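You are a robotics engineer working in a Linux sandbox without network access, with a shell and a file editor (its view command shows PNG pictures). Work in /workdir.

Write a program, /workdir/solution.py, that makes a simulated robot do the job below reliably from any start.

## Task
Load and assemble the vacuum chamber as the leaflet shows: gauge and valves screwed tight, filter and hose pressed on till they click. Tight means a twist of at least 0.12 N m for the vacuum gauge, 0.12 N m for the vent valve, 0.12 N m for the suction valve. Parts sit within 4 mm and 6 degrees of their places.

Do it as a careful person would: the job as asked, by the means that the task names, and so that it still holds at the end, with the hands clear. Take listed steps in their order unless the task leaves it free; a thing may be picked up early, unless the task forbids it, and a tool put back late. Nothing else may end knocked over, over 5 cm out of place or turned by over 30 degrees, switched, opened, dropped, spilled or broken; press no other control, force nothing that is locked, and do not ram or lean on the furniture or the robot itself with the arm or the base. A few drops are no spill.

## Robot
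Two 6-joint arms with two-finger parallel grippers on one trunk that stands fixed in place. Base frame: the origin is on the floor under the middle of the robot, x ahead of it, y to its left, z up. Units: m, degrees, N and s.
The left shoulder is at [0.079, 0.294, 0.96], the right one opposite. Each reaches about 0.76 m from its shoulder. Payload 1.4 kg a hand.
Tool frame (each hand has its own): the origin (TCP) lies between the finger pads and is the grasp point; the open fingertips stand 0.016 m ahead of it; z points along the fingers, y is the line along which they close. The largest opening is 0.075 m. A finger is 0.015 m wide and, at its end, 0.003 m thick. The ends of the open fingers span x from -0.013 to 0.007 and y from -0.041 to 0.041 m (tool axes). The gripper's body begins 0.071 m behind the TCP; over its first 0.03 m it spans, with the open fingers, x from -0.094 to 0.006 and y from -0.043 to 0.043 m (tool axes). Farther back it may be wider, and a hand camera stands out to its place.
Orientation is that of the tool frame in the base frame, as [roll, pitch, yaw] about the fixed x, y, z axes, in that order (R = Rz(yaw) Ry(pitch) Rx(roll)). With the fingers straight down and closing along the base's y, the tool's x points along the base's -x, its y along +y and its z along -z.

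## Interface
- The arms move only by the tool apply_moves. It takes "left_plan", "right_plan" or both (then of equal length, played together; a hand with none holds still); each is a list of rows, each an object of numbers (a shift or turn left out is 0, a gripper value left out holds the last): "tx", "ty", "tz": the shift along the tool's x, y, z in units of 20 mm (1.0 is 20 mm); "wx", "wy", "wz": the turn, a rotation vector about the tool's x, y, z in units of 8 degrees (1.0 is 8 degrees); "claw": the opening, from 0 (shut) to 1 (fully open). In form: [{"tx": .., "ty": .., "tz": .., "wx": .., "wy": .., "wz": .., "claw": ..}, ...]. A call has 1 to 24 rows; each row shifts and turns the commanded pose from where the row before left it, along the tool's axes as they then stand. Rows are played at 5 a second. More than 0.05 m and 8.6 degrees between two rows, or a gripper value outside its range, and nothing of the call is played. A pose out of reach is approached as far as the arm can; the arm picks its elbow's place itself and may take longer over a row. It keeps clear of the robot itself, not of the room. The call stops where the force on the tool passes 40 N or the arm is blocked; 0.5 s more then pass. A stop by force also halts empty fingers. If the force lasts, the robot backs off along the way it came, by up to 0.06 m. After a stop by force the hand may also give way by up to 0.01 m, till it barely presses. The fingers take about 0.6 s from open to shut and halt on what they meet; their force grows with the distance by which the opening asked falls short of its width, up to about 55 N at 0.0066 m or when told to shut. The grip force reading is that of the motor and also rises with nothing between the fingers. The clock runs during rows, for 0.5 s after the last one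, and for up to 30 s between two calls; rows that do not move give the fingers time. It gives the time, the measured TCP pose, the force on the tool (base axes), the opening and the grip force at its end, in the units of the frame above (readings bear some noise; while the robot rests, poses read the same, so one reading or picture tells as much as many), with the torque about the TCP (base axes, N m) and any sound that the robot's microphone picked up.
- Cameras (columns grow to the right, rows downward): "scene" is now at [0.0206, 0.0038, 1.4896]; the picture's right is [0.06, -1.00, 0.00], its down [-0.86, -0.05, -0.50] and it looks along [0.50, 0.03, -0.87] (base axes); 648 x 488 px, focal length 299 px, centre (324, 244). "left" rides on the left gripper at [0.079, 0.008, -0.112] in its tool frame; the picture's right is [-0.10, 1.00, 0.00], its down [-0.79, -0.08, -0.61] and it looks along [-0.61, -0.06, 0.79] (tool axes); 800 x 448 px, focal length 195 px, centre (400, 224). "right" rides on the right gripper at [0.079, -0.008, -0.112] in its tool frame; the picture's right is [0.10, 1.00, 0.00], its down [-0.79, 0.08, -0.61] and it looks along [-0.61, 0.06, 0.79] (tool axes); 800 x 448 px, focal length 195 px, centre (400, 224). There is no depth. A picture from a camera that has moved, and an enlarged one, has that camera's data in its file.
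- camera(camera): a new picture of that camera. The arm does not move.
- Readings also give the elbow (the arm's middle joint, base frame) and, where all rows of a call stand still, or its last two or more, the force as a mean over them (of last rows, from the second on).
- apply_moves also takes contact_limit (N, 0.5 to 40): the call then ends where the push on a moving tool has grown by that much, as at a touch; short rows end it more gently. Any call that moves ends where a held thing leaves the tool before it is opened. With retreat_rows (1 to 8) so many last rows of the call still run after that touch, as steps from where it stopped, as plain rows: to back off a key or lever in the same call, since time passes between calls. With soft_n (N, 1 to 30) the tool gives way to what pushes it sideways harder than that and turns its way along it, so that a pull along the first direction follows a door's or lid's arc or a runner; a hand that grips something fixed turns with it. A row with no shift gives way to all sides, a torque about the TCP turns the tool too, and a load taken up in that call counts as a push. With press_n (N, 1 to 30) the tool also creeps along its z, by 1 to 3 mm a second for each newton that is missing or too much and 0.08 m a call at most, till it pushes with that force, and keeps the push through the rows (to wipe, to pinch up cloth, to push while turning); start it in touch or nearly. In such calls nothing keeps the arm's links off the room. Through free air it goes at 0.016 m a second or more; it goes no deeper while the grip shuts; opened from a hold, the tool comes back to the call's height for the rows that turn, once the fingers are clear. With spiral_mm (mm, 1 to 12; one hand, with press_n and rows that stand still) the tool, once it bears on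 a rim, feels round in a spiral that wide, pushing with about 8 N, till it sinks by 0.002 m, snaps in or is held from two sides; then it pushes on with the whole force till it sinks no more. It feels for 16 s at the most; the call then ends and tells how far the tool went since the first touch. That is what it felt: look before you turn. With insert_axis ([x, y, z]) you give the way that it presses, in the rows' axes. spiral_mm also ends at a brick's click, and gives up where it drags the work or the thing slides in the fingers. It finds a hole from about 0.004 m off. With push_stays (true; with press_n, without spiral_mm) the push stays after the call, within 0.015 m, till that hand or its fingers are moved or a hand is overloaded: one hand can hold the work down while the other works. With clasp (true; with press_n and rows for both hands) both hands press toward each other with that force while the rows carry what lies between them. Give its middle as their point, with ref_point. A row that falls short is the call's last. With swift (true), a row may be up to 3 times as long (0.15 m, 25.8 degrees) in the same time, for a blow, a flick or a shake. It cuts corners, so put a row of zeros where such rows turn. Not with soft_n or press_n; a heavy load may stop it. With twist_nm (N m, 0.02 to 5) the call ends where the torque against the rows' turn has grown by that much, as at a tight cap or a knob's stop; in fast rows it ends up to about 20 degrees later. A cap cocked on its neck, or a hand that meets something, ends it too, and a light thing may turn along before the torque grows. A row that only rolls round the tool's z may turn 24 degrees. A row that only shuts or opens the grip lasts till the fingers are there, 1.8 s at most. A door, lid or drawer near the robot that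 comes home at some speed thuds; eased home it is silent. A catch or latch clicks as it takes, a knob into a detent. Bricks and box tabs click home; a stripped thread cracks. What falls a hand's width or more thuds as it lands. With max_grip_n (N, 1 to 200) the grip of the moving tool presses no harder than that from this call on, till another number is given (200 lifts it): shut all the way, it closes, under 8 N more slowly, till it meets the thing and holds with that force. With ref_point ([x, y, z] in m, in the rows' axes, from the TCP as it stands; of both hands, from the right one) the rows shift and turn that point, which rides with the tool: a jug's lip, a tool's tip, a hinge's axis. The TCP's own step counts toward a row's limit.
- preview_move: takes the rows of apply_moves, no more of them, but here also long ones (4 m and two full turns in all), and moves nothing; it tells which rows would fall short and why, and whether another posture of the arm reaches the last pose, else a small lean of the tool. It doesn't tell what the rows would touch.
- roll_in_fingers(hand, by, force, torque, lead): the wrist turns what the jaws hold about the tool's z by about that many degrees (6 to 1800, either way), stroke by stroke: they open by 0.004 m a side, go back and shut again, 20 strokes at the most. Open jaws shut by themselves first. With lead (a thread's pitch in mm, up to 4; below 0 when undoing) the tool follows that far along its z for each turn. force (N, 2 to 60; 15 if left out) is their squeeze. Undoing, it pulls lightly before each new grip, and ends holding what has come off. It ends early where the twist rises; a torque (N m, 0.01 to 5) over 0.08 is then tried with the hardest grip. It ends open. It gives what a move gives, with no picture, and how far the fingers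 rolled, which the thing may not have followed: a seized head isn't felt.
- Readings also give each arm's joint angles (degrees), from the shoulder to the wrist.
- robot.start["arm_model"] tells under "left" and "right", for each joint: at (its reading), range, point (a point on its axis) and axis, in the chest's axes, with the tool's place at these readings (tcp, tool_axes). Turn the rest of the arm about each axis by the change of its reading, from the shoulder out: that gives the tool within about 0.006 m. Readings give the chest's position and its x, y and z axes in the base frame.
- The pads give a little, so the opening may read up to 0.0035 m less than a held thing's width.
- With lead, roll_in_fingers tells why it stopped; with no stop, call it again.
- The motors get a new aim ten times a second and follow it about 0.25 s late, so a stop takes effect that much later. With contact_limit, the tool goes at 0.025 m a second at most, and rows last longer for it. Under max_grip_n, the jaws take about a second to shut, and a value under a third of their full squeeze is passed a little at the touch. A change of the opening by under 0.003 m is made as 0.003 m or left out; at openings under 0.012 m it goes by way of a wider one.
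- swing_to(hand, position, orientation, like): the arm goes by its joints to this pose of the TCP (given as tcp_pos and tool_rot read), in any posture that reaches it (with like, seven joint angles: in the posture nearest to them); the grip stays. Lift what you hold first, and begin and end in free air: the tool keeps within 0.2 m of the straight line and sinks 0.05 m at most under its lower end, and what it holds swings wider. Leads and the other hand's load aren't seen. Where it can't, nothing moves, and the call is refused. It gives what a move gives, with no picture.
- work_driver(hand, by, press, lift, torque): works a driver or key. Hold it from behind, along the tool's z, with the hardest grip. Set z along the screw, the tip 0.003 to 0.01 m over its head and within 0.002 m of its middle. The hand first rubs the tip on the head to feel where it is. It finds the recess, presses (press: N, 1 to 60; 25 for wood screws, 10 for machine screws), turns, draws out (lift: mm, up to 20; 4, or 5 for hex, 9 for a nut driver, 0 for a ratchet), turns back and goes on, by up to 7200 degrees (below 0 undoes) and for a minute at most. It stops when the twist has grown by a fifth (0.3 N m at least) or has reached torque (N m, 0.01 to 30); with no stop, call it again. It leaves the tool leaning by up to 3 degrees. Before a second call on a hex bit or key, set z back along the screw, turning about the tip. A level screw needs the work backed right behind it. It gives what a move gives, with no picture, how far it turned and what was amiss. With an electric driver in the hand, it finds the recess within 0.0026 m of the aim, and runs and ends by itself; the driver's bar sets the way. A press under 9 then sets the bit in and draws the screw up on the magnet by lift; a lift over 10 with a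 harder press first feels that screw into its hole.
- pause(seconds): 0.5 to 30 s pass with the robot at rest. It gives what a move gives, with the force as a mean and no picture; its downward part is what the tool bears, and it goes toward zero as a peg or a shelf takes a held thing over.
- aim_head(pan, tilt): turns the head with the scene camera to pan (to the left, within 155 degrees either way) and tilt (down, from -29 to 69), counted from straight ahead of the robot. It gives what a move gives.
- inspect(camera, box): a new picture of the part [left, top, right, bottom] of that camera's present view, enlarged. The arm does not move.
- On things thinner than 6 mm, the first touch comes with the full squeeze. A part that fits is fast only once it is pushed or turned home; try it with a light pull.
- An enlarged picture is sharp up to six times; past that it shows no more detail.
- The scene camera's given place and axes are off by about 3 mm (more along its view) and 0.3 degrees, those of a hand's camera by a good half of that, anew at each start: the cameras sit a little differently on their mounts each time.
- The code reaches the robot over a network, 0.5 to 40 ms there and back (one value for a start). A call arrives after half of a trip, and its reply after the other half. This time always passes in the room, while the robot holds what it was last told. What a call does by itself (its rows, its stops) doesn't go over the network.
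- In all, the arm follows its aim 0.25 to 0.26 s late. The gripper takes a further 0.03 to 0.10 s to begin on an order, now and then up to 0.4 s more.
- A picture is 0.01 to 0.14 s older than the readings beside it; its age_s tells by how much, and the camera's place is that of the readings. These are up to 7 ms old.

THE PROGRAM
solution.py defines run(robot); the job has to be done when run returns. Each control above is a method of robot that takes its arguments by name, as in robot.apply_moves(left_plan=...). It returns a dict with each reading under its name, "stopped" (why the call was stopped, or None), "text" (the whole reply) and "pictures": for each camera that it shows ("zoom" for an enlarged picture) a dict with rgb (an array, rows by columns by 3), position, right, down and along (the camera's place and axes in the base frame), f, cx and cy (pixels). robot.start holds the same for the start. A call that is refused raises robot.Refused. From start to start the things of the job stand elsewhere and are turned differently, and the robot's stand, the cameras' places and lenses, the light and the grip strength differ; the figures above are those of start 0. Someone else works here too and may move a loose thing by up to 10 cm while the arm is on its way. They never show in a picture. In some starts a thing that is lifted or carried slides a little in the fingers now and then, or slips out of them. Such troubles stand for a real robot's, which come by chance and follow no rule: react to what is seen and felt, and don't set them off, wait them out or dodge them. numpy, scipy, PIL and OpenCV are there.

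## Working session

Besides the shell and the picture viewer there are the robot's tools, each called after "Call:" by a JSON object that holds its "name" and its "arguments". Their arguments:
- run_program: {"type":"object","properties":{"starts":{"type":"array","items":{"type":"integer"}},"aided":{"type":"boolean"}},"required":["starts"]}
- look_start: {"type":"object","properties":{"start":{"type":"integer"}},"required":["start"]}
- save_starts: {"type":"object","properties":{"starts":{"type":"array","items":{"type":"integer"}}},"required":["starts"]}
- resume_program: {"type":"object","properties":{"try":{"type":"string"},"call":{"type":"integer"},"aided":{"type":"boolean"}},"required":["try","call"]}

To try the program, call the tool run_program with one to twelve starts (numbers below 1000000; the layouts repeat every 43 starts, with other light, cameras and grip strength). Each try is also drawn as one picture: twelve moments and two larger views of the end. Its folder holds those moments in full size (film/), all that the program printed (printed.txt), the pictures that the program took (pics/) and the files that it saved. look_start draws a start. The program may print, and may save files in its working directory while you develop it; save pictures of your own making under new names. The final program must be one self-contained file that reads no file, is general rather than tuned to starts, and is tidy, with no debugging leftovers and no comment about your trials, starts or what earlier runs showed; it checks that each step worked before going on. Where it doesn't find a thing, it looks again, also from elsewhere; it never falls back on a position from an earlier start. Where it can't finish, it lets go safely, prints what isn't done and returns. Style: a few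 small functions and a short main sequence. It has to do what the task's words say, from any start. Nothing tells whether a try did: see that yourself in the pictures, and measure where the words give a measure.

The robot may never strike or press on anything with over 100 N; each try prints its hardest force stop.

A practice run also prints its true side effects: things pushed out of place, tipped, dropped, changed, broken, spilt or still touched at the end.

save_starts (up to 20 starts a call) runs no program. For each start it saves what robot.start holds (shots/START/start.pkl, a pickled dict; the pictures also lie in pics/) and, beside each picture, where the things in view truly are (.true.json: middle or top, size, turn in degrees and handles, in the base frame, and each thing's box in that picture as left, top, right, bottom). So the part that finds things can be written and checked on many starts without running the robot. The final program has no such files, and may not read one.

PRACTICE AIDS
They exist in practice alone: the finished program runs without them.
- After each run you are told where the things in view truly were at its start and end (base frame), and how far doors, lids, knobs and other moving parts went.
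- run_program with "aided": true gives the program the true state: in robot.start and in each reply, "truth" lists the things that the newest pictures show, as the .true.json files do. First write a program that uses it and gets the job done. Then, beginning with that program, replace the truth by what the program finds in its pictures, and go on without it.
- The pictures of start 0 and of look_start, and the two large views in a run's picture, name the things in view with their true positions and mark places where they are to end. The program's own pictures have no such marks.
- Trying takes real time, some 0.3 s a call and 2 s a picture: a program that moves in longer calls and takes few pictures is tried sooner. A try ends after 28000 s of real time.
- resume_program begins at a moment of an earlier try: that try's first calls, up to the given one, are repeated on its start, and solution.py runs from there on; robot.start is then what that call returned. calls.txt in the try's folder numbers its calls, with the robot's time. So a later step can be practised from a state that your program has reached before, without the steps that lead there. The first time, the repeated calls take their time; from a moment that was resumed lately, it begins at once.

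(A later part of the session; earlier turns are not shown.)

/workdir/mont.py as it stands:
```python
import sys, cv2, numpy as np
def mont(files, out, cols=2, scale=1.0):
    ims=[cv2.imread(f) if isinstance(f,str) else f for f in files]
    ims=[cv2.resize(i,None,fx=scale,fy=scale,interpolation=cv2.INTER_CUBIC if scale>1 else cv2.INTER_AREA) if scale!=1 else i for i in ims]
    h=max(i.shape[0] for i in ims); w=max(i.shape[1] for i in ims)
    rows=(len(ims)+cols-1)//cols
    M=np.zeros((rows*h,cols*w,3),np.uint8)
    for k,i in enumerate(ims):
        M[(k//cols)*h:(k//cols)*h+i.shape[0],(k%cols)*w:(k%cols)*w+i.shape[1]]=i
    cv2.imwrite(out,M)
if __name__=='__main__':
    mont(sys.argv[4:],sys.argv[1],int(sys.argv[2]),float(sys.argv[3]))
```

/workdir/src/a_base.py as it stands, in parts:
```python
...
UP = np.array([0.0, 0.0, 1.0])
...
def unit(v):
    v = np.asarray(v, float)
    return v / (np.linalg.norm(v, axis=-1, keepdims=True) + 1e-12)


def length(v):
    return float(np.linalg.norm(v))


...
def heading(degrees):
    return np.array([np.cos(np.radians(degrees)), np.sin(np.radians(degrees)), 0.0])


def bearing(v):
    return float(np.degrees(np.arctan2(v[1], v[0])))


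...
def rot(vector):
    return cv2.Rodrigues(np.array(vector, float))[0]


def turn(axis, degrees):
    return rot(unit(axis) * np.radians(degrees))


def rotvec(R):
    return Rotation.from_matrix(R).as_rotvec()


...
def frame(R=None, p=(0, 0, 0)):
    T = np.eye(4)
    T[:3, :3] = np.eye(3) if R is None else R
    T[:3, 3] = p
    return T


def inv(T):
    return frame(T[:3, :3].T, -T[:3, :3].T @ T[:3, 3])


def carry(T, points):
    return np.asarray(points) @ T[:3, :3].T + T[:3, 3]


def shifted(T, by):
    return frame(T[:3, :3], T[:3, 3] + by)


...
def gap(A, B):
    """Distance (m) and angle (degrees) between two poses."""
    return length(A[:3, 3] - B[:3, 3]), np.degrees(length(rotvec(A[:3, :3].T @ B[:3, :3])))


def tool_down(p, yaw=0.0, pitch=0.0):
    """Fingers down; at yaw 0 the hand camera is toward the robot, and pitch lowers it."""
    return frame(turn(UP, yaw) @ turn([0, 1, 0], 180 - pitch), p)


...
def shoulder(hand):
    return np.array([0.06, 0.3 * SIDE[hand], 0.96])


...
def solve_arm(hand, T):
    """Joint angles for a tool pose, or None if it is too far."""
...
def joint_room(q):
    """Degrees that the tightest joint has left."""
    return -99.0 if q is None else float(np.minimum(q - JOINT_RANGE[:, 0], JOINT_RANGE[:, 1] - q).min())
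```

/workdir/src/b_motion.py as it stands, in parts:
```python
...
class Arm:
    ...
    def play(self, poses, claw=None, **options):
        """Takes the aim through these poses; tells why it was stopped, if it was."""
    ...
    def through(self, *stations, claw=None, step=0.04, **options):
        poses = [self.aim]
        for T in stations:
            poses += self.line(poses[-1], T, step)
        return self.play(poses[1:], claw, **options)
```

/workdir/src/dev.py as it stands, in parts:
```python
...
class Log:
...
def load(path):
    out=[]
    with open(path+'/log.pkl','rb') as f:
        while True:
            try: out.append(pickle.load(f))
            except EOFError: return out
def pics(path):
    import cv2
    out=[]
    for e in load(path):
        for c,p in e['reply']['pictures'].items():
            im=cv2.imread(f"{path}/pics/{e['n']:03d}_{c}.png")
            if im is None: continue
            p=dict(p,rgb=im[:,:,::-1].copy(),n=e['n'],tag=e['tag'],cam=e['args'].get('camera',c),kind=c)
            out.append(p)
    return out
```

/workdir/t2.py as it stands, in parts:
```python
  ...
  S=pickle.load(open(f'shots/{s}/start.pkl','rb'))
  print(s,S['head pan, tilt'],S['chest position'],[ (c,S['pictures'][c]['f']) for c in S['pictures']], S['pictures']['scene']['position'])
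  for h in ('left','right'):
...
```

View /workdir/v/a.png

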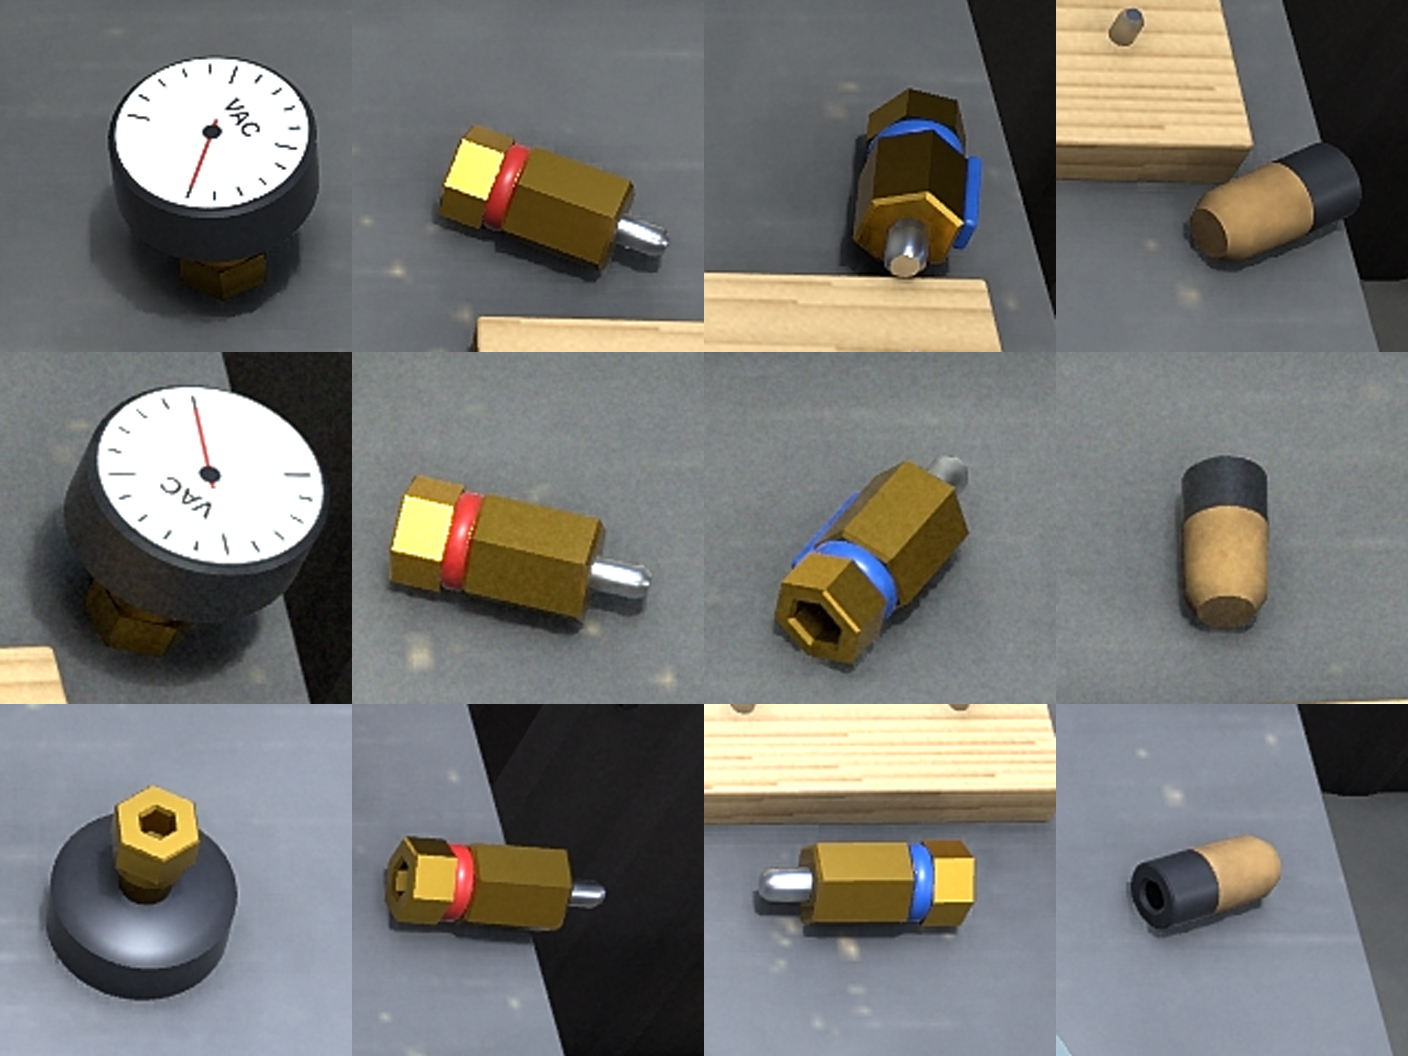

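View /workdir/v/b.png

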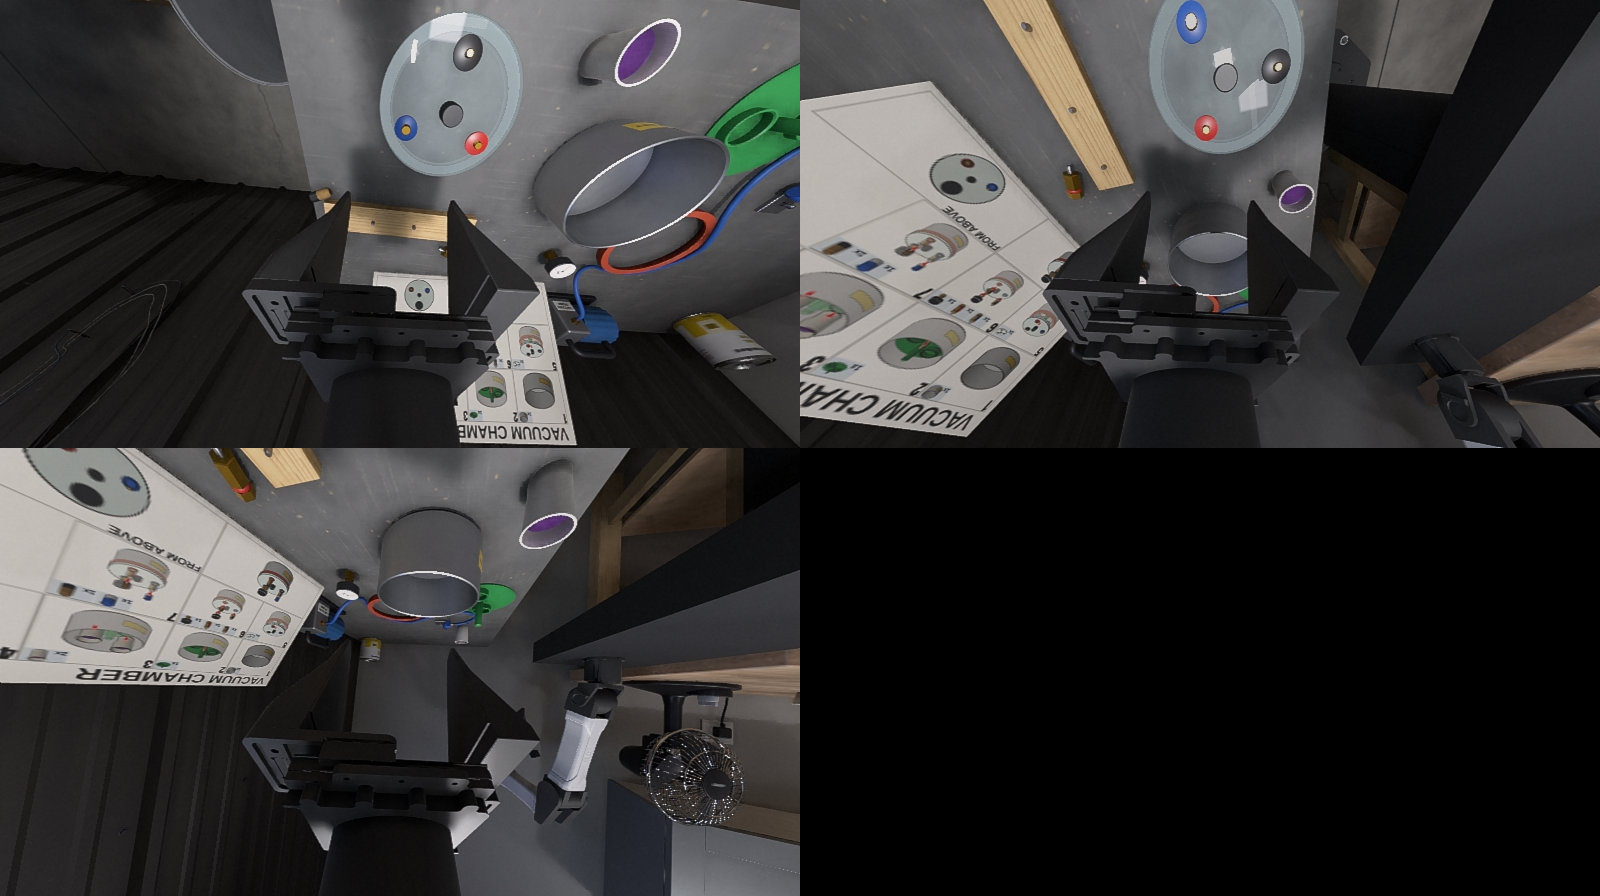

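```bash
cd /workdir; python3 - <<'EOF'
s=open('src/dev.py').read()
s=s[:s.index('def pics')]+'''def pics(path):
    import cv2,glob
    files=sorted(glob.glob(path+'/pics/*.png'),key=lambda f:int(f.split('/')[-1].split('_')[0])); out=[]; last=None
    byk={}
    for f in files: byk.setdefault(f.split('_')[-1][:-4],[]).append(f)
    L=load(path)
    need={}
    for e in L:
        for c in e['reply']['pictures']: need[c]=need.get(c,0)+1
    for c in byk: byk[c]=byk[c][max(0,len(byk[c])-need.get(c,0)):]
    for e in L:
        if 'left_tcp_pos' in e['reply']: last=e['reply']
        for c,p in e['reply']['pictures'].items():
            if not byk.get(c): continue
            f=byk[c].pop(0)
            out.append(dict(p,rgb=cv2.imread(f)[:,:,::-1].copy(),n=e['n'],tag=e['tag'],cam=e['args'].get('camera',c),kind=c,state=last,file=f,truth=e['reply'].get('truth')))
    return out
'''
open('src/dev.py','w').write(s)
EOF
cat > src/c_shapes.py <<'EOF'
from b_motion import *
from scipy.spatial import ConvexHull


# ---------------------------------------------------------------- shapes

# Log brightness, red against green and yellow against blue, as Picture measures them.
COLOURS = {'grey': (0, 0, 0), 'steel': (0, 0, 0), 'black': (-0.6, 0, 0), 'white': (0.6, 0, 0), 'glass': (0.25, -0.1, -0.05),
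           'brass': (0, 0.4, 1.2), 'tan': (0.2, 0.35, 0.6), 'wood': (0.45, 0.25, 0.5), 'red': (0, 1.4, 0.5),
           'blue': (0, -0.6, -1.2), 'green': (0, -1.1, 0.2), 'purple': (0, 0.5, -0.7)}


def ring_points(radius, z, n, phase=0.0):
    a = np.radians(phase) + np.arange(n) * 2 * np.pi / n
    return np.c_[radius * np.cos(a), radius * np.sin(a), np.full(n, z)]


def planes(corners):
    return np.unique(ConvexHull(corners).equations.round(7), axis=0).astype(np.float32)


class Solid:
    """A convex piece of one colour, with its corners in metres."""

    def __init__(self, colour, corners):
        self.colour, self.corners = np.array(COLOURS[colour], float), np.array(corners, float)
        self.planes, self.bore = planes(self.corners), None

    def edges(self, eye, spacing):
        """Points on the edges and the edges' directions."""
        on = np.abs(self.corners @ self.planes[:, :3].T + self.planes[:, 3]) < 1e-5
        pairs = zip(*np.nonzero(np.triu(on.astype(int) @ on.T >= 2, 1)))
        return [segment(self.corners[i], self.corners[j], spacing) for i, j in pairs]


def segment(a, b, spacing):
    n = max(1, int(length(b - a) / spacing))
    return np.c_[a + np.outer((np.arange(n) + 0.5) / n, b - a), np.tile(unit(b - a), (n, 1))]


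class Round(Solid):
    """A cylinder, cone or tube along z; measures in millimetres."""

    def __init__(self, colour, z0, z1, r0, r1=None, bore=0.0, place=np.eye(4)):
        self.ends = np.array([[z0, r0], [z1, r1 or r0]]) / 1000
        self.place, self.wall, n = place, (r0 - bore) / 1000, 48 if r0 > 40 else 20
        hull = lambda less: carry(place, np.vstack([ring_points((r - less) * (1 + 3.3 / n ** 2), z, n) for z, r in self.ends]))
        super().__init__(colour, hull(0))
        self.bore = planes(hull(self.wall)) if bore else None
        if bore:
            self.bore = self.bore[np.abs(self.bore[:, :3] @ place[:3, 2]) < 0.99]

    def edges(self, eye, spacing):
        found = []
        for z, r in [*self.ends, *(self.ends - [0, self.wall] if self.bore is not None else [])]:
            n = max(12, int(2 * np.pi * r / spacing))
            found.append(np.c_[ring_points(r, z, n), ring_points(1, 0, n, 90)])
        (z0, r0), (z1, r1) = self.ends
        eye = carry(inv(self.place), eye)
        cosine = (r0 + (r1 - r0) * (eye[2] - z0) / (z1 - z0)) / (np.hypot(*eye[:2]) + 1e-9)
        for side in (-1, 1) if abs(cosine) < 1 else ():
            out = heading(bearing(eye) + side * np.degrees(np.arccos(cosine)))
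            found.append(segment(out * r0 + UP * z0, out * r1 + UP * z1, spacing))
        return [np.c_[carry(self.place, e[:, :3]), e[:, 3:] @ self.place[:3, :3].T] for e in found]


def box(colour, x, y, z):
    return Solid(colour, np.array([[a, b, c] for a in x for b in y for c in z]) / 1000)


def hexagon(colour, z0, z1, flats, phase=0.0):
    return Solid(colour, np.vstack([ring_points(flats / 3 ** 0.5, z, 6, phase) for z in (z0, z1)]) / 1000)


def at(x, y, z=0.0):
    return frame(p=np.array([x, y, z]) / 1000)


def span(faces, eye, rays, shrink):
    """Where rays enter and leave a convex piece, and through which faces."""
    toward = rays @ faces[:, :3].T
    t = -(faces[:, :3] @ eye + faces[:, 3] + np.float32(shrink)) / np.where(toward == 0, np.float32(1e-12), toward)
    enter, leave = np.where(toward < 0, t, -9), np.where(toward >= 0, t, 9)
    return enter.max(1), leave.min(1), enter.argmax(1), leave.argmin(1)


def cast(solids, eye, rays, shrink=0.0):
    """Distance, colour and surface normal of what each ray from the eye meets first."""
    eye, rays = eye.astype(np.float32), rays.astype(np.float32)
    depth, colour, normal = np.full(len(rays), 9.0), np.zeros((len(rays), 3)), np.zeros((len(rays), 3))
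    for solid in solids:
        t, out, face, _ = span(solid.planes, eye, rays, shrink)
        facing = solid.planes[face, :3]
        if solid.bore is not None:
            a, b, _, face = span(solid.bore, eye, rays, -shrink)
            hollow = (a < t) & (t < b)
            t, facing = np.where(hollow, b, t), np.where(hollow[:, None], -solid.bore[face, :3], facing)
        first = (t > 0) & (t < out) & (t < depth)
        depth[first], colour[first], normal[first] = t[first], solid.colour, facing[first]
    return depth, colour, normal
EOF
cat > src/d_fit.py <<'EOF'
from c_shapes import *


# ---------------------------------------------------------------- pictures and fitting

def spread(tilt=0.0, yaw=0.0, sideways=0.0, height=0.0):
    """Uncertainty of a pose, from degrees and millimetres."""
    return np.r_[np.radians([tilt, tilt, yaw]), np.array([sideways, sideways, height]) / 1000]


class Body:
    """Something with a pose: a part with its solids, or a camera."""

    def __init__(self, T, solids=(), doubt=spread(), name=''):
        self.T, self.solids, self.doubt, self.name = T, solids, doubt, name
        self.pivot = np.zeros(3)
        if solids:
            corners = np.vstack([s.corners for s in solids])
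            self.pivot = (corners.min(0) + corners.max(0)) / 2
            self.radius = np.linalg.norm(corners - self.pivot, axis=1).max()

    @property
    def p(self):
        return self.T[:3, 3]

    @property
    def axis(self):
        return self.T[:3, 2]

    @property
    def middle(self):
        return carry(self.T, self.pivot)

    def nudge(self, twist):
        R, middle = rot(twist[:3]), self.middle
        self.T = frame(R, middle + twist[3:] - R @ middle) @ self.T

    def hit(self, eye, rays, shrink=0.0):
        return cast(self.solids, carry(inv(self.T), eye), rays @ self.T[:3, :3], shrink)


class Picture:
    def __init__(self, data, camera=None):
        axes = Rotation.from_matrix(np.c_[data['right'], data['down'], data['along']]).as_matrix()
        self.camera = camera or Body(frame(axes, data['position']))
        self.f, self.centre, self.rgb = data['f'], np.array([data['cx'], data['cy']]) - 0.5, data['rgb']
        self.size = np.array(self.rgb.shape[1::-1])
        rgb = cv2.GaussianBlur(self.rgb.astype(np.float32), (0, 0), 0.7)
        r, g, b = cv2.split(rgb)
        level = rgb.mean(2) + 15
        self.maps = cv2.merge([np.log(level), (r - g) / level, ((r + g) / 2 - b) / level])

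    def project(self, points):
        local = carry(inv(self.camera.T), points)
        return self.centre + self.f * local[..., :2] / np.maximum(local[..., 2:], 1e-3)

    def rays(self, pixels):
        pixels = np.asarray(pixels, float)
        return unit(np.concatenate([(pixels - self.centre) / self.f, np.ones_like(pixels[..., :1])], -1) @ self.camera.T[:3, :3].T)

    def on_level(self, pixels, z):
        rays = self.rays(pixels)
        return self.camera.p + rays * (z - self.camera.p[2]) / np.minimum(rays[..., 2:], -1e-3)

    def inside(self, pixels, border=3):
        return ((pixels > border) & (pixels < self.size - 1 - border)).all(-1)

    def sample(self, pixels):
        return cv2.remap(self.maps, pixels.astype(np.float32), None, cv2.INTER_LINEAR, borderMode=cv2.BORDER_REPLICATE)


class Outline:
    """The edges of a body that a picture should show, and the change of colour across each."""

    def __init__(self, picture, body, blockers=()):
        self.picture, self.body = picture, body
        eye = picture.camera.p
        spacing = max(body.radius / 22, 2.5 * length(body.middle - eye) / picture.f)
        edges = [e for solid in body.solids for e in solid.edges(carry(inv(body.T), eye), spacing)]
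        self.local, self.which = np.vstack(edges), np.repeat(np.arange(len(edges)), [len(e) for e in edges])
        self.keep(picture.inside(self.pixels()))
        for other, shrink in [(body, 0.0002 + body.radius / 400)] + [(b, -0.001) for b in blockers if b is not body]:
            sight = self.points() - eye
            self.keep(other.hit(eye, unit(sight), shrink)[0] > np.linalg.norm(sight, axis=1))
        aside = self.normals() * (0.0004 + body.radius / 300) * picture.f / length(body.middle - eye)
        (near, behind, a), (far, ahead, b) = [body.hit(eye, picture.rays(self.pixels() + s * aside)) for s in (-1, 1)]
        real = (np.abs(ahead - behind).sum(1) > 0) | ((a * b).sum(1) < 0.8) | (np.abs(near - far) > 0.006)
        self.keep(real)
        self.contrast = (ahead - behind)[real]
        self.weight = np.where(self.contrast.any(1) | (np.maximum(near, far)[real] > 8), 1.0, 0.5)

    def keep(self, mask):
        self.local, self.which = self.local[mask], self.which[mask]

    def points(self):
        return carry(self.body.T, self.local[:, :3])

    def pixels(self):
        return self.picture.project(self.points())

    def normals(self):
        along = unit(self.picture.project(carry(self.body.T, self.local[:, :3] + 1e-4 * self.local[:, 3:])) - self.pixels())
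        return along[:, ::-1] * [1, -1]

    def response(self, reach):
        """How much each place across each edge, up to reach pixels away, looks like that edge."""
        normals, steps = self.normals(), np.arange(-reach - 1, reach + 2)
        strip = self.pixels()[:, None] + normals[:, None] * steps[:, None]
        along = (normals[:, ::-1] * [1, -1])[:, None]
        colours = sum(self.picture.sample(strip + k * along) for k in (-1.5, 0, 1.5)) / 3
        change = colours[:, 2:] - colours[:, :-2]
        size = np.linalg.norm(change, axis=2)
        wanted = np.maximum((change * unit(self.contrast)[:, None]).sum(2), 0)
        return np.where(self.contrast.any(1)[:, None], 0.2 * size + 0.8 * wanted, 0.7 * size)

    def offsets(self, reach):
        """Pixels from each edge point to the edge that is seen, and how clear that edge is."""
        response = self.response(reach + 1)
        mid, before, after = response[:, 1:-1], response[:, :-2], response[:, 2:]
        steps = np.arange(-reach, reach + 1)
        clear = mid ** 2 / (mid ** 2 + 0.12 ** 2) * (mid >= before) * (mid > after)
        best = np.arange(len(mid)), (clear * mid ** 0.3 * np.exp(-(steps / reach) ** 2)).argmax(1)
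        bend = np.minimum(before[best] + after[best] - 2 * mid[best], -1e-6)
        return steps[best[1]] + np.clip((before[best] - after[best]) / (2 * bend), -0.5, 0.5), clear[best]

    def slopes(self):
        """Pixels across the edge for each metre that its point moves."""
        camera = self.picture.camera
        local, normals = carry(inv(camera.T), self.points()), self.normals()
        slope = np.c_[normals, -(normals * local[:, :2]).sum(1) / local[:, 2]] * self.picture.f / local[:, 2:]
        return slope @ camera.T[:3, :3].T

    def agreement(self):
        """The share of the edges that is seen where it should be."""
        if len(self.local) < 8:
            return 0.0
        offset, clear = self.offsets(3)
        return float((self.weight * clear * np.exp(-(offset / 1.8) ** 2)).sum() / self.weight.sum())


def fit(pictures, bodies, blockers=(), reaches=(8, 4, 2)):
    """Moves the bodies and cameras, each within its doubt, till the outlines lie on the pictures' edges."""
    movers = list({id(b): b for b in [*bodies, *(p.camera for p in pictures)] if b.doubt.any()}.values())
    doubt = np.concatenate([b.doubt for b in movers])
    moved = np.zeros(len(doubt))
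    for reach in reaches:
        outlines = [Outline(p, b, [*blockers, *bodies]) for p in pictures for b in bodies]
        outlines = [o for o in outlines if len(o.local)]
        for _ in range(4):
            H, g = np.eye(len(doubt)), -moved
            for o in outlines:
                (offset, clear), slope, points = o.offsets(reach), o.slopes(), o.points()
                J = np.hstack([np.c_[np.cross(points - b.middle, slope), slope] * ((b is o.body) - (b is o.picture.camera))
                               for b in movers]) * doubt
                w = o.weight * clear / (1 + (2.5 * offset / reach) ** 2) ** 2 / (0.7 * reach) ** 2
                H, g = H + J.T @ (J * w[:, None]), g + J.T @ (w * offset)
            step = np.linalg.solve(H, g)
            moved += step
            for b, twist in zip(movers, (step * doubt).reshape(-1, 6)):
                b.nudge(twist)
    return outlines
EOF
cat > src/e_parts.py <<'EOF'
from d_fit import *

TABLE = 0.74
POT = [Round('steel', 0, 3, 80), Round('steel', 3, 84.5, 80, bore=78), Round('white', 84.5, 85, 80, bore=78)]
CARRIER = [Round('green', 0, 3, 75), Round('green', 3, 68, 7)] + [Round('green', 3, 12, 23, bore=20, place=at(x, 0)) for x in (-42, 42)]
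CUP = [Round('grey', 0, 57, 17, 21, bore=16), Round('white', 57, 58, 21.5, bore=20), Round('purple', 1, 40, 16, 18.8)]
GASKET = [Round('red', 0, 15, 86.5, bore=74)]
PORTS = {'black': (0, 52), 'blue': (-45, -26), 'red': (45, -26)}
LID = [Round('glass', 5, 15, 86), Round('black', 15, 41, 12)] + [s for c, xy in PORTS.items() for s in
      (Round(c, 15, 18, 14, place=at(*xy)), Round('brass', 18, 26, 4, place=at(*xy)))]
HOLDER = [box('wood', (-135, 135), (-30, 30), (0, 16))]
EOF
cat >> src/dev.py <<'EOF'
def draw(pic,outlines,scale=1,gain=1.0):
    import cv2
    im=cv2.convertScaleAbs(cv2.resize(pic.rgb[:,:,::-1],None,fx=scale,fy=scale,interpolation=cv2.INTER_CUBIC),alpha=gain)
    for o in outlines:
        if o.picture is not pic or not len(o.local): continue
        off,cl=o.offsets(3)
        for (u,v),f,c in zip((o.pixels()+0.5)*scale-0.5,off,cl):
            cv2.circle(im,(int(u*16),int(v*16)),14,(0,255,0) if abs(f)<1.3 and c>0.3 else (255,0,255),-1,cv2.LINE_AA,4)
    return im
EOF
cat > t4.py <<'EOF'
import sys; sys.path.insert(0,'src')
from e_parts import *
from dev import *
from mont import mont
SH={'chamber pot':POT,'cup carrier':CARRIER,'silicone cup':CUP,'rim gasket':GASKET,'chamber lid':LID,'fittings holder':HOLDER}
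def bodies(path):
    return [Body(frame(turn(UP,t['yaw']),[*t['centre'][:2],TABLE]),SH[t['name']],name=t['name']) for t in load(path)[0]['reply']['truth'] if t['name'] in SH]
if __name__=='__main__':
    path='runs/006_start0'; P=pics(path); B=bodies(path)
    Z=[p for p in P if p['kind']=='zoom']
    cam=Picture(Z[0]).camera; cam.doubt=spread(0.3,0.3,3,5); T0=cam.T
    V=[Picture(p,cam) for p in Z[:6]]
    t=time.time(); O=fit(V,B,reaches=(20,10,5,3)); print(time.time()-t,gap(T0,cam.T))
    mont([draw(v,O,gain=1.3) for v in V],'v/a.png',3,0.9)
EOF
python3 t4.py
```

```text
0.9729914665222168 (0.010302098602671209, np.float64(0.2252033238730916))
```

View /workdir/v/a.png

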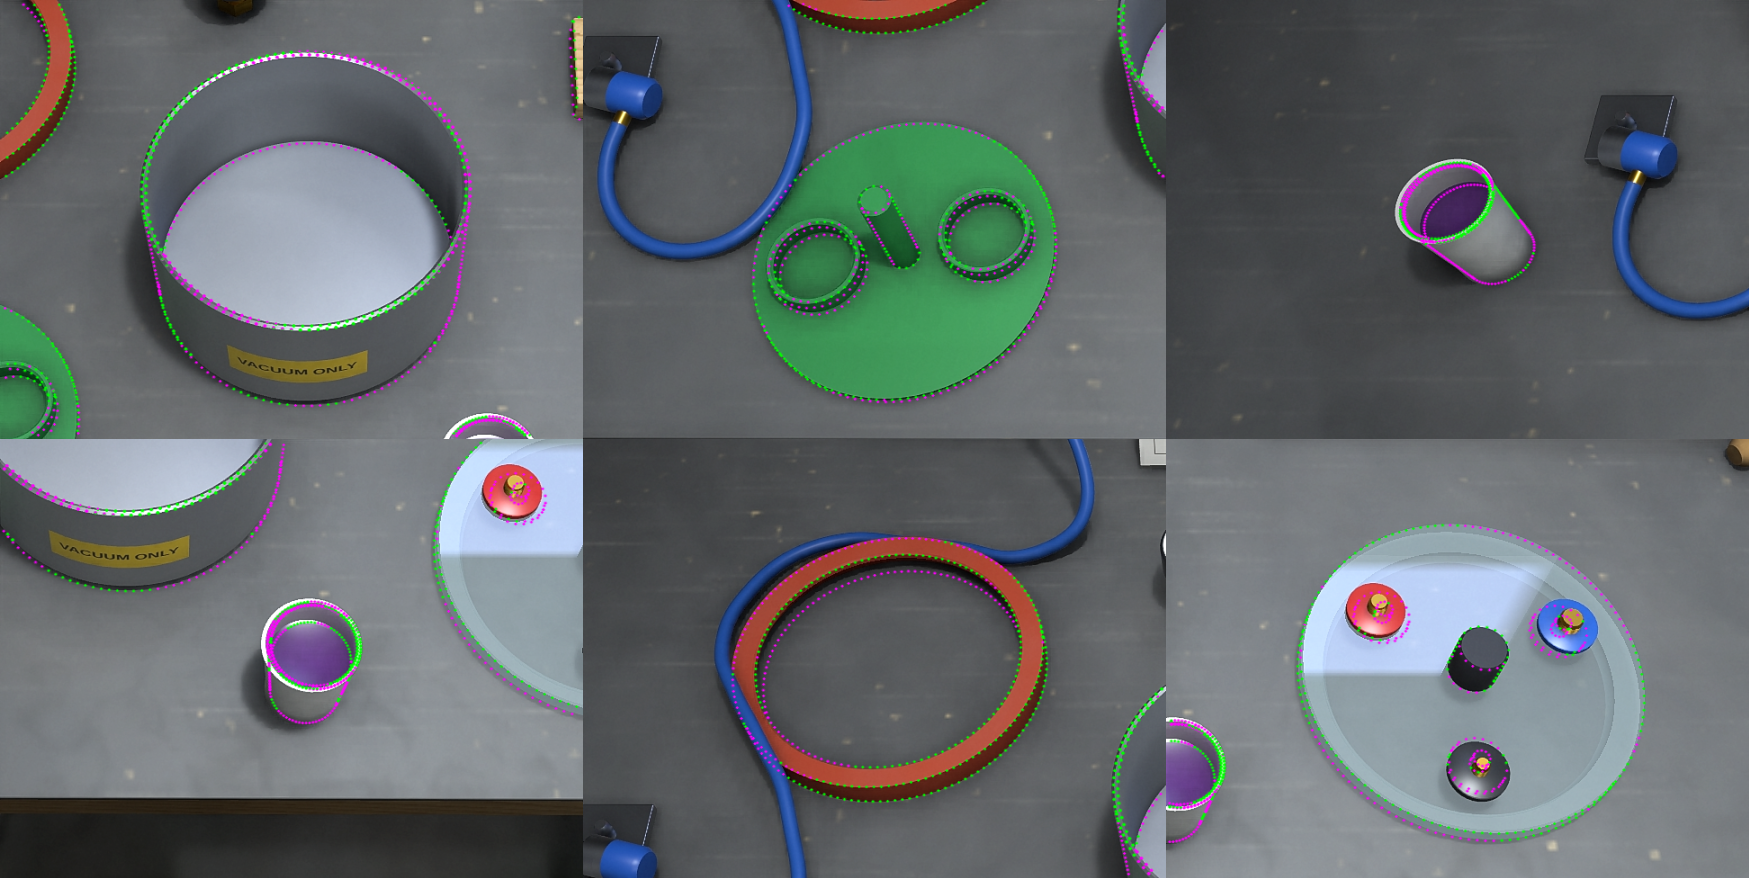

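```bash
cd /workdir; cat > solution.py <<'EOF'
import sys; sys.path.insert(0,'/workdir/src')
from e_parts import *
from dev import *
def zoom(robot,cam,p,X,k=6):
    v=Picture(p); u=v.project(np.array(X)); w=v.size/k/2
    u=np.clip(u,w,v.size-w)
    return robot.inspect(camera=cam,box=[int(x) for x in (*(u-w),*(u+w))])
def run(robot):
    robot=Log(robot)
    truth={t['name']:np.array(t['centre']) for i,t in enumerate(robot.start['truth'])}
    A={h:Arm(robot,h) for h in SIDE}
    park={h:tool_down([0.17,0.56*SIDE[h],1.03],yaw=60*SIDE[h]) for h in SIDE}
    for h in SIDE: A[h].through(shifted(A[h].aim,[0,0,0.05]),park[h])
    robot.aim_head(pan=0,tilt=60)
    p=robot.camera(camera='scene')['pictures']['scene']
    for n,c in truth.items():
        robot.tag=n
        if 'vacuum hose' not in n: zoom(robot,'scene',p,c)
    # gripper seen from the scene camera
    a=A['right']
    for name,T,claw in (('side',frame(np.array([[1,0,0],[0,0,1],[0,-1,0.]])@turn(UP,0),[0.42,0.0,1.05]),0.075),):
        pass
    view=unit([0.42,0,-0.5])
    for name,x,claw in (('sideopen',[-0.77,0,-0.64],0.075),('frontopen',[0.42,0,-0.5],0.075),('frontshut',[0.42,0,-0.5],0.0),('backshut',[-0.42,0,0.5],0.0),('backopen',[-0.42,0,0.5],0.04)):
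        x=unit(x); z=np.array([0,1.,0]); T=frame(np.c_[x,np.cross(z,x),z],[0.40,0.06,1.04])
        q=solve_arm('right',T); print(name,q)
        if joint_room(q)<0: continue
        a.through(T,claw=claw); a.play([a.aim]*3); robot.tag=name
        zoom(robot,'scene',p,carry(a.read,[-0.01,0,-0.08]),3.5)
        robot.camera(camera='right')
    a.through(tool_down([0.35,-0.2,1.0]),claw=0.075)
    for h,names in (('right',['chamber lid','vent valve','air filter','vacuum gauge']),('left',['hose coupler','rim gasket','cup carrier','chamber pot'])):
        a=A[h]
        for n in names:
            c=truth[n]; out=bearing(c-shoulder(h))
            for yaw,pitch in ((0,38),(-50,20),(50,20),(0,-10)):
                T=tool_down([0,0,0],out+yaw,pitch)
                T[:3,3]=[c[0],c[1],c[2]+(0.09 if n=='chamber pot' else 0.06 if pitch<30 else 0.07)]
                if n in('rim gasket','cup carrier','chamber lid'): T[:3,3]+=0.03*heading(out+yaw)+0.02*UP
                if joint_room(solve_arm(h,T))<1: continue
                a.through(shifted(a.aim,[0,0,0.04]),shifted(T,[0,0,0.04]),T); robot.tag=n
                w=robot.camera(camera=h)['pictures'][h]
                zoom(robot,h,w,c,1.8 if n in('rim gasket','cup carrier','chamber lid','chamber pot') else 4)
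        a.through(shifted(a.aim,[0,0,0.08]),park[h])
EOF
cat > t5.py <<'EOF'
from t4 import *
import pickle
GRIP=[box('black',(-94,6),(-60,60),(-200,-71))]+[Solid('black',np.array([[x,s*y,z] for x,y,z in [(-13,37,16),(7,37,16),(-13,42,16),(7,42,16),(-80,37,-71),(6,37,-71),(-80,65,-71),(6,65,-71)]])/1000) for s in (1,-1)]
def toolpose(st,h): return frame(Rotation.from_euler('xyz',st[h+'_tool_rot'],degrees=True).as_matrix(),st[h+'_tcp_pos'])
def coarse(v,B,blk):
    O=[Outline(v,b,[*blk,*B]) for b in B]; O=[o for o in O if len(o.local)]
    X=np.vstack([o.points() for o in O]); N=np.vstack([o.normals() for o in O]); C=unit(np.vstack([o.contrast for o in O]))
    m=cv2.GaussianBlur(v.maps,(0,0),2.0); keep=v.maps; v.maps=m; T0=v.camera.T; best=[]
    for a in np.arange(-7,7.1,0.7):
      for b in np.arange(-7,7.1,0.7):
        for c in (-4,-2,0,2,4):
            v.camera.T=T0@frame(rot(np.radians([a,b,c]))); u=v.project(X)
            g=v.sample((u+2*N)[None])[0]-v.sample((u-2*N)[None])[0]
            best.append((np.tanh((g*C).sum(1)*3).sum(),a,b,c))
    _,a,b,c=max(best); v.camera.T=T0@frame(rot(np.radians([a,b,c]))); v.maps=keep
def solve(path):
    P=pics(path); B=bodies(path)
    Z=[p for p in P if p['kind']=='zoom' and p['cam']=='scene' and p['tag'].rstrip('0123456789') in SH]
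    cam=Picture(Z[0]).camera; cam.doubt=spread(0.3,0.3,3,5)
    V=[Picture(p,cam) for p in Z]; fit(V,B,reaches=(20,10,5,3))
    for b in B: b.doubt=spread(0,1,1,0)
    cam.doubt=spread(); fit(V,B,reaches=(6,3,2))
    for b in B: b.doubt=spread()
    out=[];ims=[]
    for p in P:
        if p['kind'] not in SIDE: continue
        h=p['kind']; v=Picture(p); tool=toolpose(p['state'],h); mount=inv(tool)@v.camera.T
        blk=[Body(tool,GRIP)]
        coarse(v,B,blk); v.camera.doubt=spread(3,3,10,10)
        for rr in ((12,8),(5,3,2)):
            blk[0].T=v.camera.T@inv(mount); O=fit([v],B,blk,rr)
        true=v.camera.T@inv(mount); q=solve_arm(h,tool); qt=solve_arm(h,true)
        ag=sum(o.agreement()*len(o.local) for o in O)/sum(len(o.local) for o in O)
        print(h[0],p['n'],'%.2f'%ag,q.round(0),'dq',None if qt is None else (qt-q).round(2),'dp',((true-tool)[:3,3]*1000).round(1),'dR',np.degrees(rotvec(true[:3,:3]@tool[:3,:3].T)).round(1))
        out.append((h,tool,true,p['n'],v.camera.T)); ims.append(draw(v,O,gain=1.3))
    pickle.dump((out,[(b.name,b.T) for b in B],cam.T),open(path+'/cams.pkl','wb'))
    return ims
if __name__=='__main__':
    ims=solve(sys.argv[1]); mont(ims[2:8],'v/a.png',2,1)
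EOF
python3 t5.py runs/006_start0
```

```text
r 0 0.58 [-22.   6. 100.  74.  91. -22.] dq [-0.29 -0.71  0.81 -0.98  0.1  -0.43] dp [-0.3 -1.9 -0.7] dR [-0.4 -0.8  0.1]
l 0 0.55 [-16.  14.  90.  75.  90. -16.] dq [ 0.07  4.29 -4.54  4.67 -2.    3.54] dp [ 2.4  8.4 -0.6] dR [ 3.1  3.8 -3.5]
r 18 0.58 [20. 36. 63. 81. 90. 20.] dq [ 0.22 -0.55  0.65 -0.89  0.63  0.25] dp [1.3 0.3 0.4] dR [-0.3 -1.  -0. ]
r 20 0.62 [ 26.  17. 100.  64.  90.  26.] dq [ 0.03 -0.34  0.42 -0.74  0.5   0.03] dp [ 1.6 -0.6 -0.6] dR [-0.2 -0.8  0. ]
r 22 0.57 [ 4. 30. 80. 70. 90.  4.] dq [ 0.16 -0.86  0.94 -1.04  0.5  -0.04] dp [ 0.6 -0.5  0.9] dR [-0.4 -1.   0.2]
r 24 0.52 [ 27.  34.  74.  72.  90. -43.] dq [ 0.58 -0.44  0.81 -1.17  1.03  0.6 ] dp [ 0.8  1.9 -0.4] dR [-0.5 -1.2 -0. ]
r 26 0.53 [16. 28. 85. 68. 90. 86.] dq [ 0.1  -1.25  1.9  -1.7   0.28 -0.17] dp [-1.3 -0.5 -0.5] dR [ 0.  -1.1  0.3]
r 28 0.59 [ 25.  12. 108.  33. 102.  23.] dq [ 0.2  -0.38  0.09  0.13  0.51  0.13] dp [-0.6 -0.3  1.9] dR [-0.3 -0.3 -0.1]
r 30 0.67 [ 24.  12. 115.  -6. 110.  13.] dq [ 0.78  0.56 -0.75 -0.1   0.67  0.08] dp [1.5 6.  1.4] dR [-0.1 -0.4  0.2]
r 32 0.60 [ 10.   7. 113.  29.  49. -48.] dq [ 0.68 -0.93  0.78 -0.73  1.31  0.22] dp [-1.3  1.   0.9] dR [-0.9 -0.9 -0.1]
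r 34 0.59 [ 3. 37. 78. 79. 52. 67.] dq [ 0.3  -1.08  1.16 -1.48  0.71  0.02] dp [-1.   0.6 -0.5] dR [-0.6 -1.4  0.4]
r 36 0.58 [20. 38. 62. 81. 90. 20.] dq [ 0.14 -0.51  0.75 -0.97  0.56  0.28] dp [ 1.4 -0.  -0.3] dR [-0.3 -0.9 -0.1]
l 39 0.53 [-20.  37.  62.  80.  90. -21.] dq [ 0.2   4.82 -6.84  6.19 -2.01  3.71] dp [ 1.6  9.9 -2. ] dR [ 3.2  3.3 -3.6]
l 41 0.55 [-26.  17. 100.  64.  91. -26.] dq [ 0.73  4.04 -4.18  4.76 -2.17  4.23] dp [ 3.3 12.9 -1.6] dR [ 3.7  3.4 -3.6]
l 43 0.53 [-4. 30. 80. 70. 90. -4.] dq [-0.55  4.14 -5.48  5.3  -1.55  3.2 ] dp [ 0.4  3.4 -0.7] dR [ 1.8  3.9 -3.8]
l 45 0.66 [-16.  28.  84.  68.  90. -86.] dq [ 0.9   2.88 -3.49  4.16 -1.13  5.22] dp [-3.4 11.1 -3.6] dR [ 1.8  3.2 -4.4]
l 47 0.58 [-27.  35.  73.  72.  90.  43.] dq [ 0.71  4.06 -5.21  5.58 -2.09  4.31] dp [ 4.8 12.3 -1.8] dR [ 3.7  3.2 -3.7]
l 49 0.16 [-26.  12. 108.  33.  78. -22.] dq [ 0.66  3.95 -5.13  5.43 -0.95 -0.48] dp [ 4.2  5.7 -3.9] dR [2.4 3.5 1.5]
l 51 0.26 [-24.  12. 115.  -6.  70. -13.] dq [-1.37  1.86 -3.99  7.47 -7.11 -3.58] dp [-3.7  7.8 -4.9] dR [2.8 3.  6.3]
l 53 0.58 [-10.   7. 112.  30. 131.  48.] dq [-0.03  3.33 -3.83  5.83 -1.95  4.16] dp [  1.4   6.2 -10.1] dR [ 3.6  2.  -1.9]
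l 55 0.56 [ -3.  36.  79.  79. 128. -67.] dq [-1.17  3.27 -6.04  5.83 -2.43  2.15] dp [-1.1 -2.3  0.8] dR [ 2.   1.7 -3.5]
l 57 0.53 [-20.  38.  62.  81.  90. -21.] dq [ 0.14  4.74 -6.62  6.15 -2.    3.75] dp [ 0.7  9.9 -2.2] dR [ 3.2  3.4 -3.7]
```

Call:
{"name": "run_program", "arguments": {"starts": [4], "aided": true}}

```text
start 4: the program ran to its end; ended at 45 s after 108 calls; force stops 0; side effects: none; picture: runs/007_start4/film.png
truly, at the start (base frame, m): chamber pot middle [0.382, 0.069, 0.782], turned -90.0 degrees; cup carrier middle [0.328, 0.263, 0.774], turned -79.0 degrees; silicone cup middle [0.277, 0.427, 0.769], turned -133.0 degrees; silicone cup middle [0.254, 0.037, 0.769], turned 107.0 degrees; rim gasket middle [0.524, 0.311, 0.747], turned -89.0 degrees; chamber lid middle [0.362, -0.164, 0.76], turned -93.0 degrees; vacuum gauge middle [0.56, -0.333, 0.764], turned 44.0 degrees; vent valve middle [0.586, -0.044, 0.75], turned -18.0 degrees; suction valve middle [0.598, -0.14, 0.75], turned 50.0 degrees; air filter middle [0.584, -0.205, 0.749], turned 95.0 degrees; hose coupler middle [0.405, 0.435, 0.763], turned -90.0 degrees; fittings holder middle [0.507, -0.174, 0.752], turned -88.0 degrees; vacuum hose middle [0.649, 0.395, 0.754]
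truly, at the end (base frame, m): chamber pot middle [0.382, 0.069, 0.782], turned -90.0 degrees; cup carrier middle [0.328, 0.263, 0.774], turned -79.0 degrees; silicone cup middle [0.277, 0.427, 0.769], turned -133.0 degrees; silicone cup middle [0.254, 0.037, 0.769], turned 107.0 degrees; rim gasket middle [0.524, 0.311, 0.747], turned -89.0 degrees; chamber lid middle [0.362, -0.164, 0.76], turned -93.0 degrees; vacuum gauge middle [0.56, -0.333, 0.764], turned 44.0 degrees; vent valve middle [0.586, -0.044, 0.75], turned -18.0 degrees; suction valve middle [0.598, -0.14, 0.75], turned 50.0 degrees; air filter middle [0.584, -0.205, 0.749], turned 95.0 degrees; hose coupler middle [0.405, 0.435, 0.763], turned -90.0 degrees; fittings holder middle [0.507, -0.174, 0.752], turned -88.0 degrees
sideopen [ 27.3904  24.9997 110.0869 -45.0867  27.3904  50.2677]
frontopen [ 31.8581  14.1836 123.9095 -48.0931  31.8581 -40.0303]
frontshut [ 31.8581  14.1836 123.9095 -48.0931  31.8581 -40.0303]
backshut [ 27.7412  32.4891 115.6368 -58.1259  27.7412 139.9697]
backopen [ 27.7412  32.4891 115.6368 -58.1259  27.7412 139.9697]
```

```bash
cd /workdir; python3 - <<'EOF'
import sys; sys.path.insert(0,'src')
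from dev import *
import cv2
from mont import mont
P=pics('runs/007_start4')
Z=[p for p in P if p['kind']=='zoom']
print([(p['n'],p['cam'],p['tag']) for p in Z][12:])
mont([cv2.convertScaleAbs(p['rgb'][:,:,::-1],alpha=1.7) for p in Z if p['tag'] in('sideopen','frontopen','frontshut')],'v/a.png',3,1)
H=[p for p in Z if p['cam']!='scene']
sel=[];cnt={}
for p in H:
    cnt[p['tag']]=cnt.get(p['tag'],0)+1
    if cnt[p['tag']]==1 or (p['tag'] in ('hose coupler',) and cnt[p['tag']]==2): sel.append(p)
mont([cv2.convertScaleAbs(p['rgb'][:,100:700,::-1],alpha=1.2) for p in sel],'v/b.png',3,1)
EOF
```

```text
[(22, 'scene', 'frontopen'), (26, 'scene', 'frontshut'), (31, 'right', 'chamber lid'), (34, 'right', 'chamber lid'), (37, 'right', 'chamber lid'), (40, 'right', 'chamber lid'), (43, 'right', 'vent valve'), (46, 'right', 'air filter'), (49, 'right', 'air filter'), (52, 'right', 'air filter'), (55, 'right', 'vacuum gauge'), (58, 'right', 'vacuum gauge'), (61, 'right', 'vacuum gauge'), (65, 'left', 'hose coupler'), (68, 'left', 'hose coupler'), (71, 'left', 'hose coupler'), (74, 'left', 'hose coupler'), (77, 'left', 'rim gasket'), (80, 'left', 'rim gasket'), (83, 'left', 'rim gasket'), (86, 'left', 'cup carrier'), (89, 'left', 'cup carrier'), (92, 'left', 'cup carrier'), (95, 'left', 'cup carrier'), (98, 'left', 'chamber pot'), (101, 'left', 'chamber pot'), (104, 'left', 'chamber pot'), (107, 'left', 'chamber pot')]
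```

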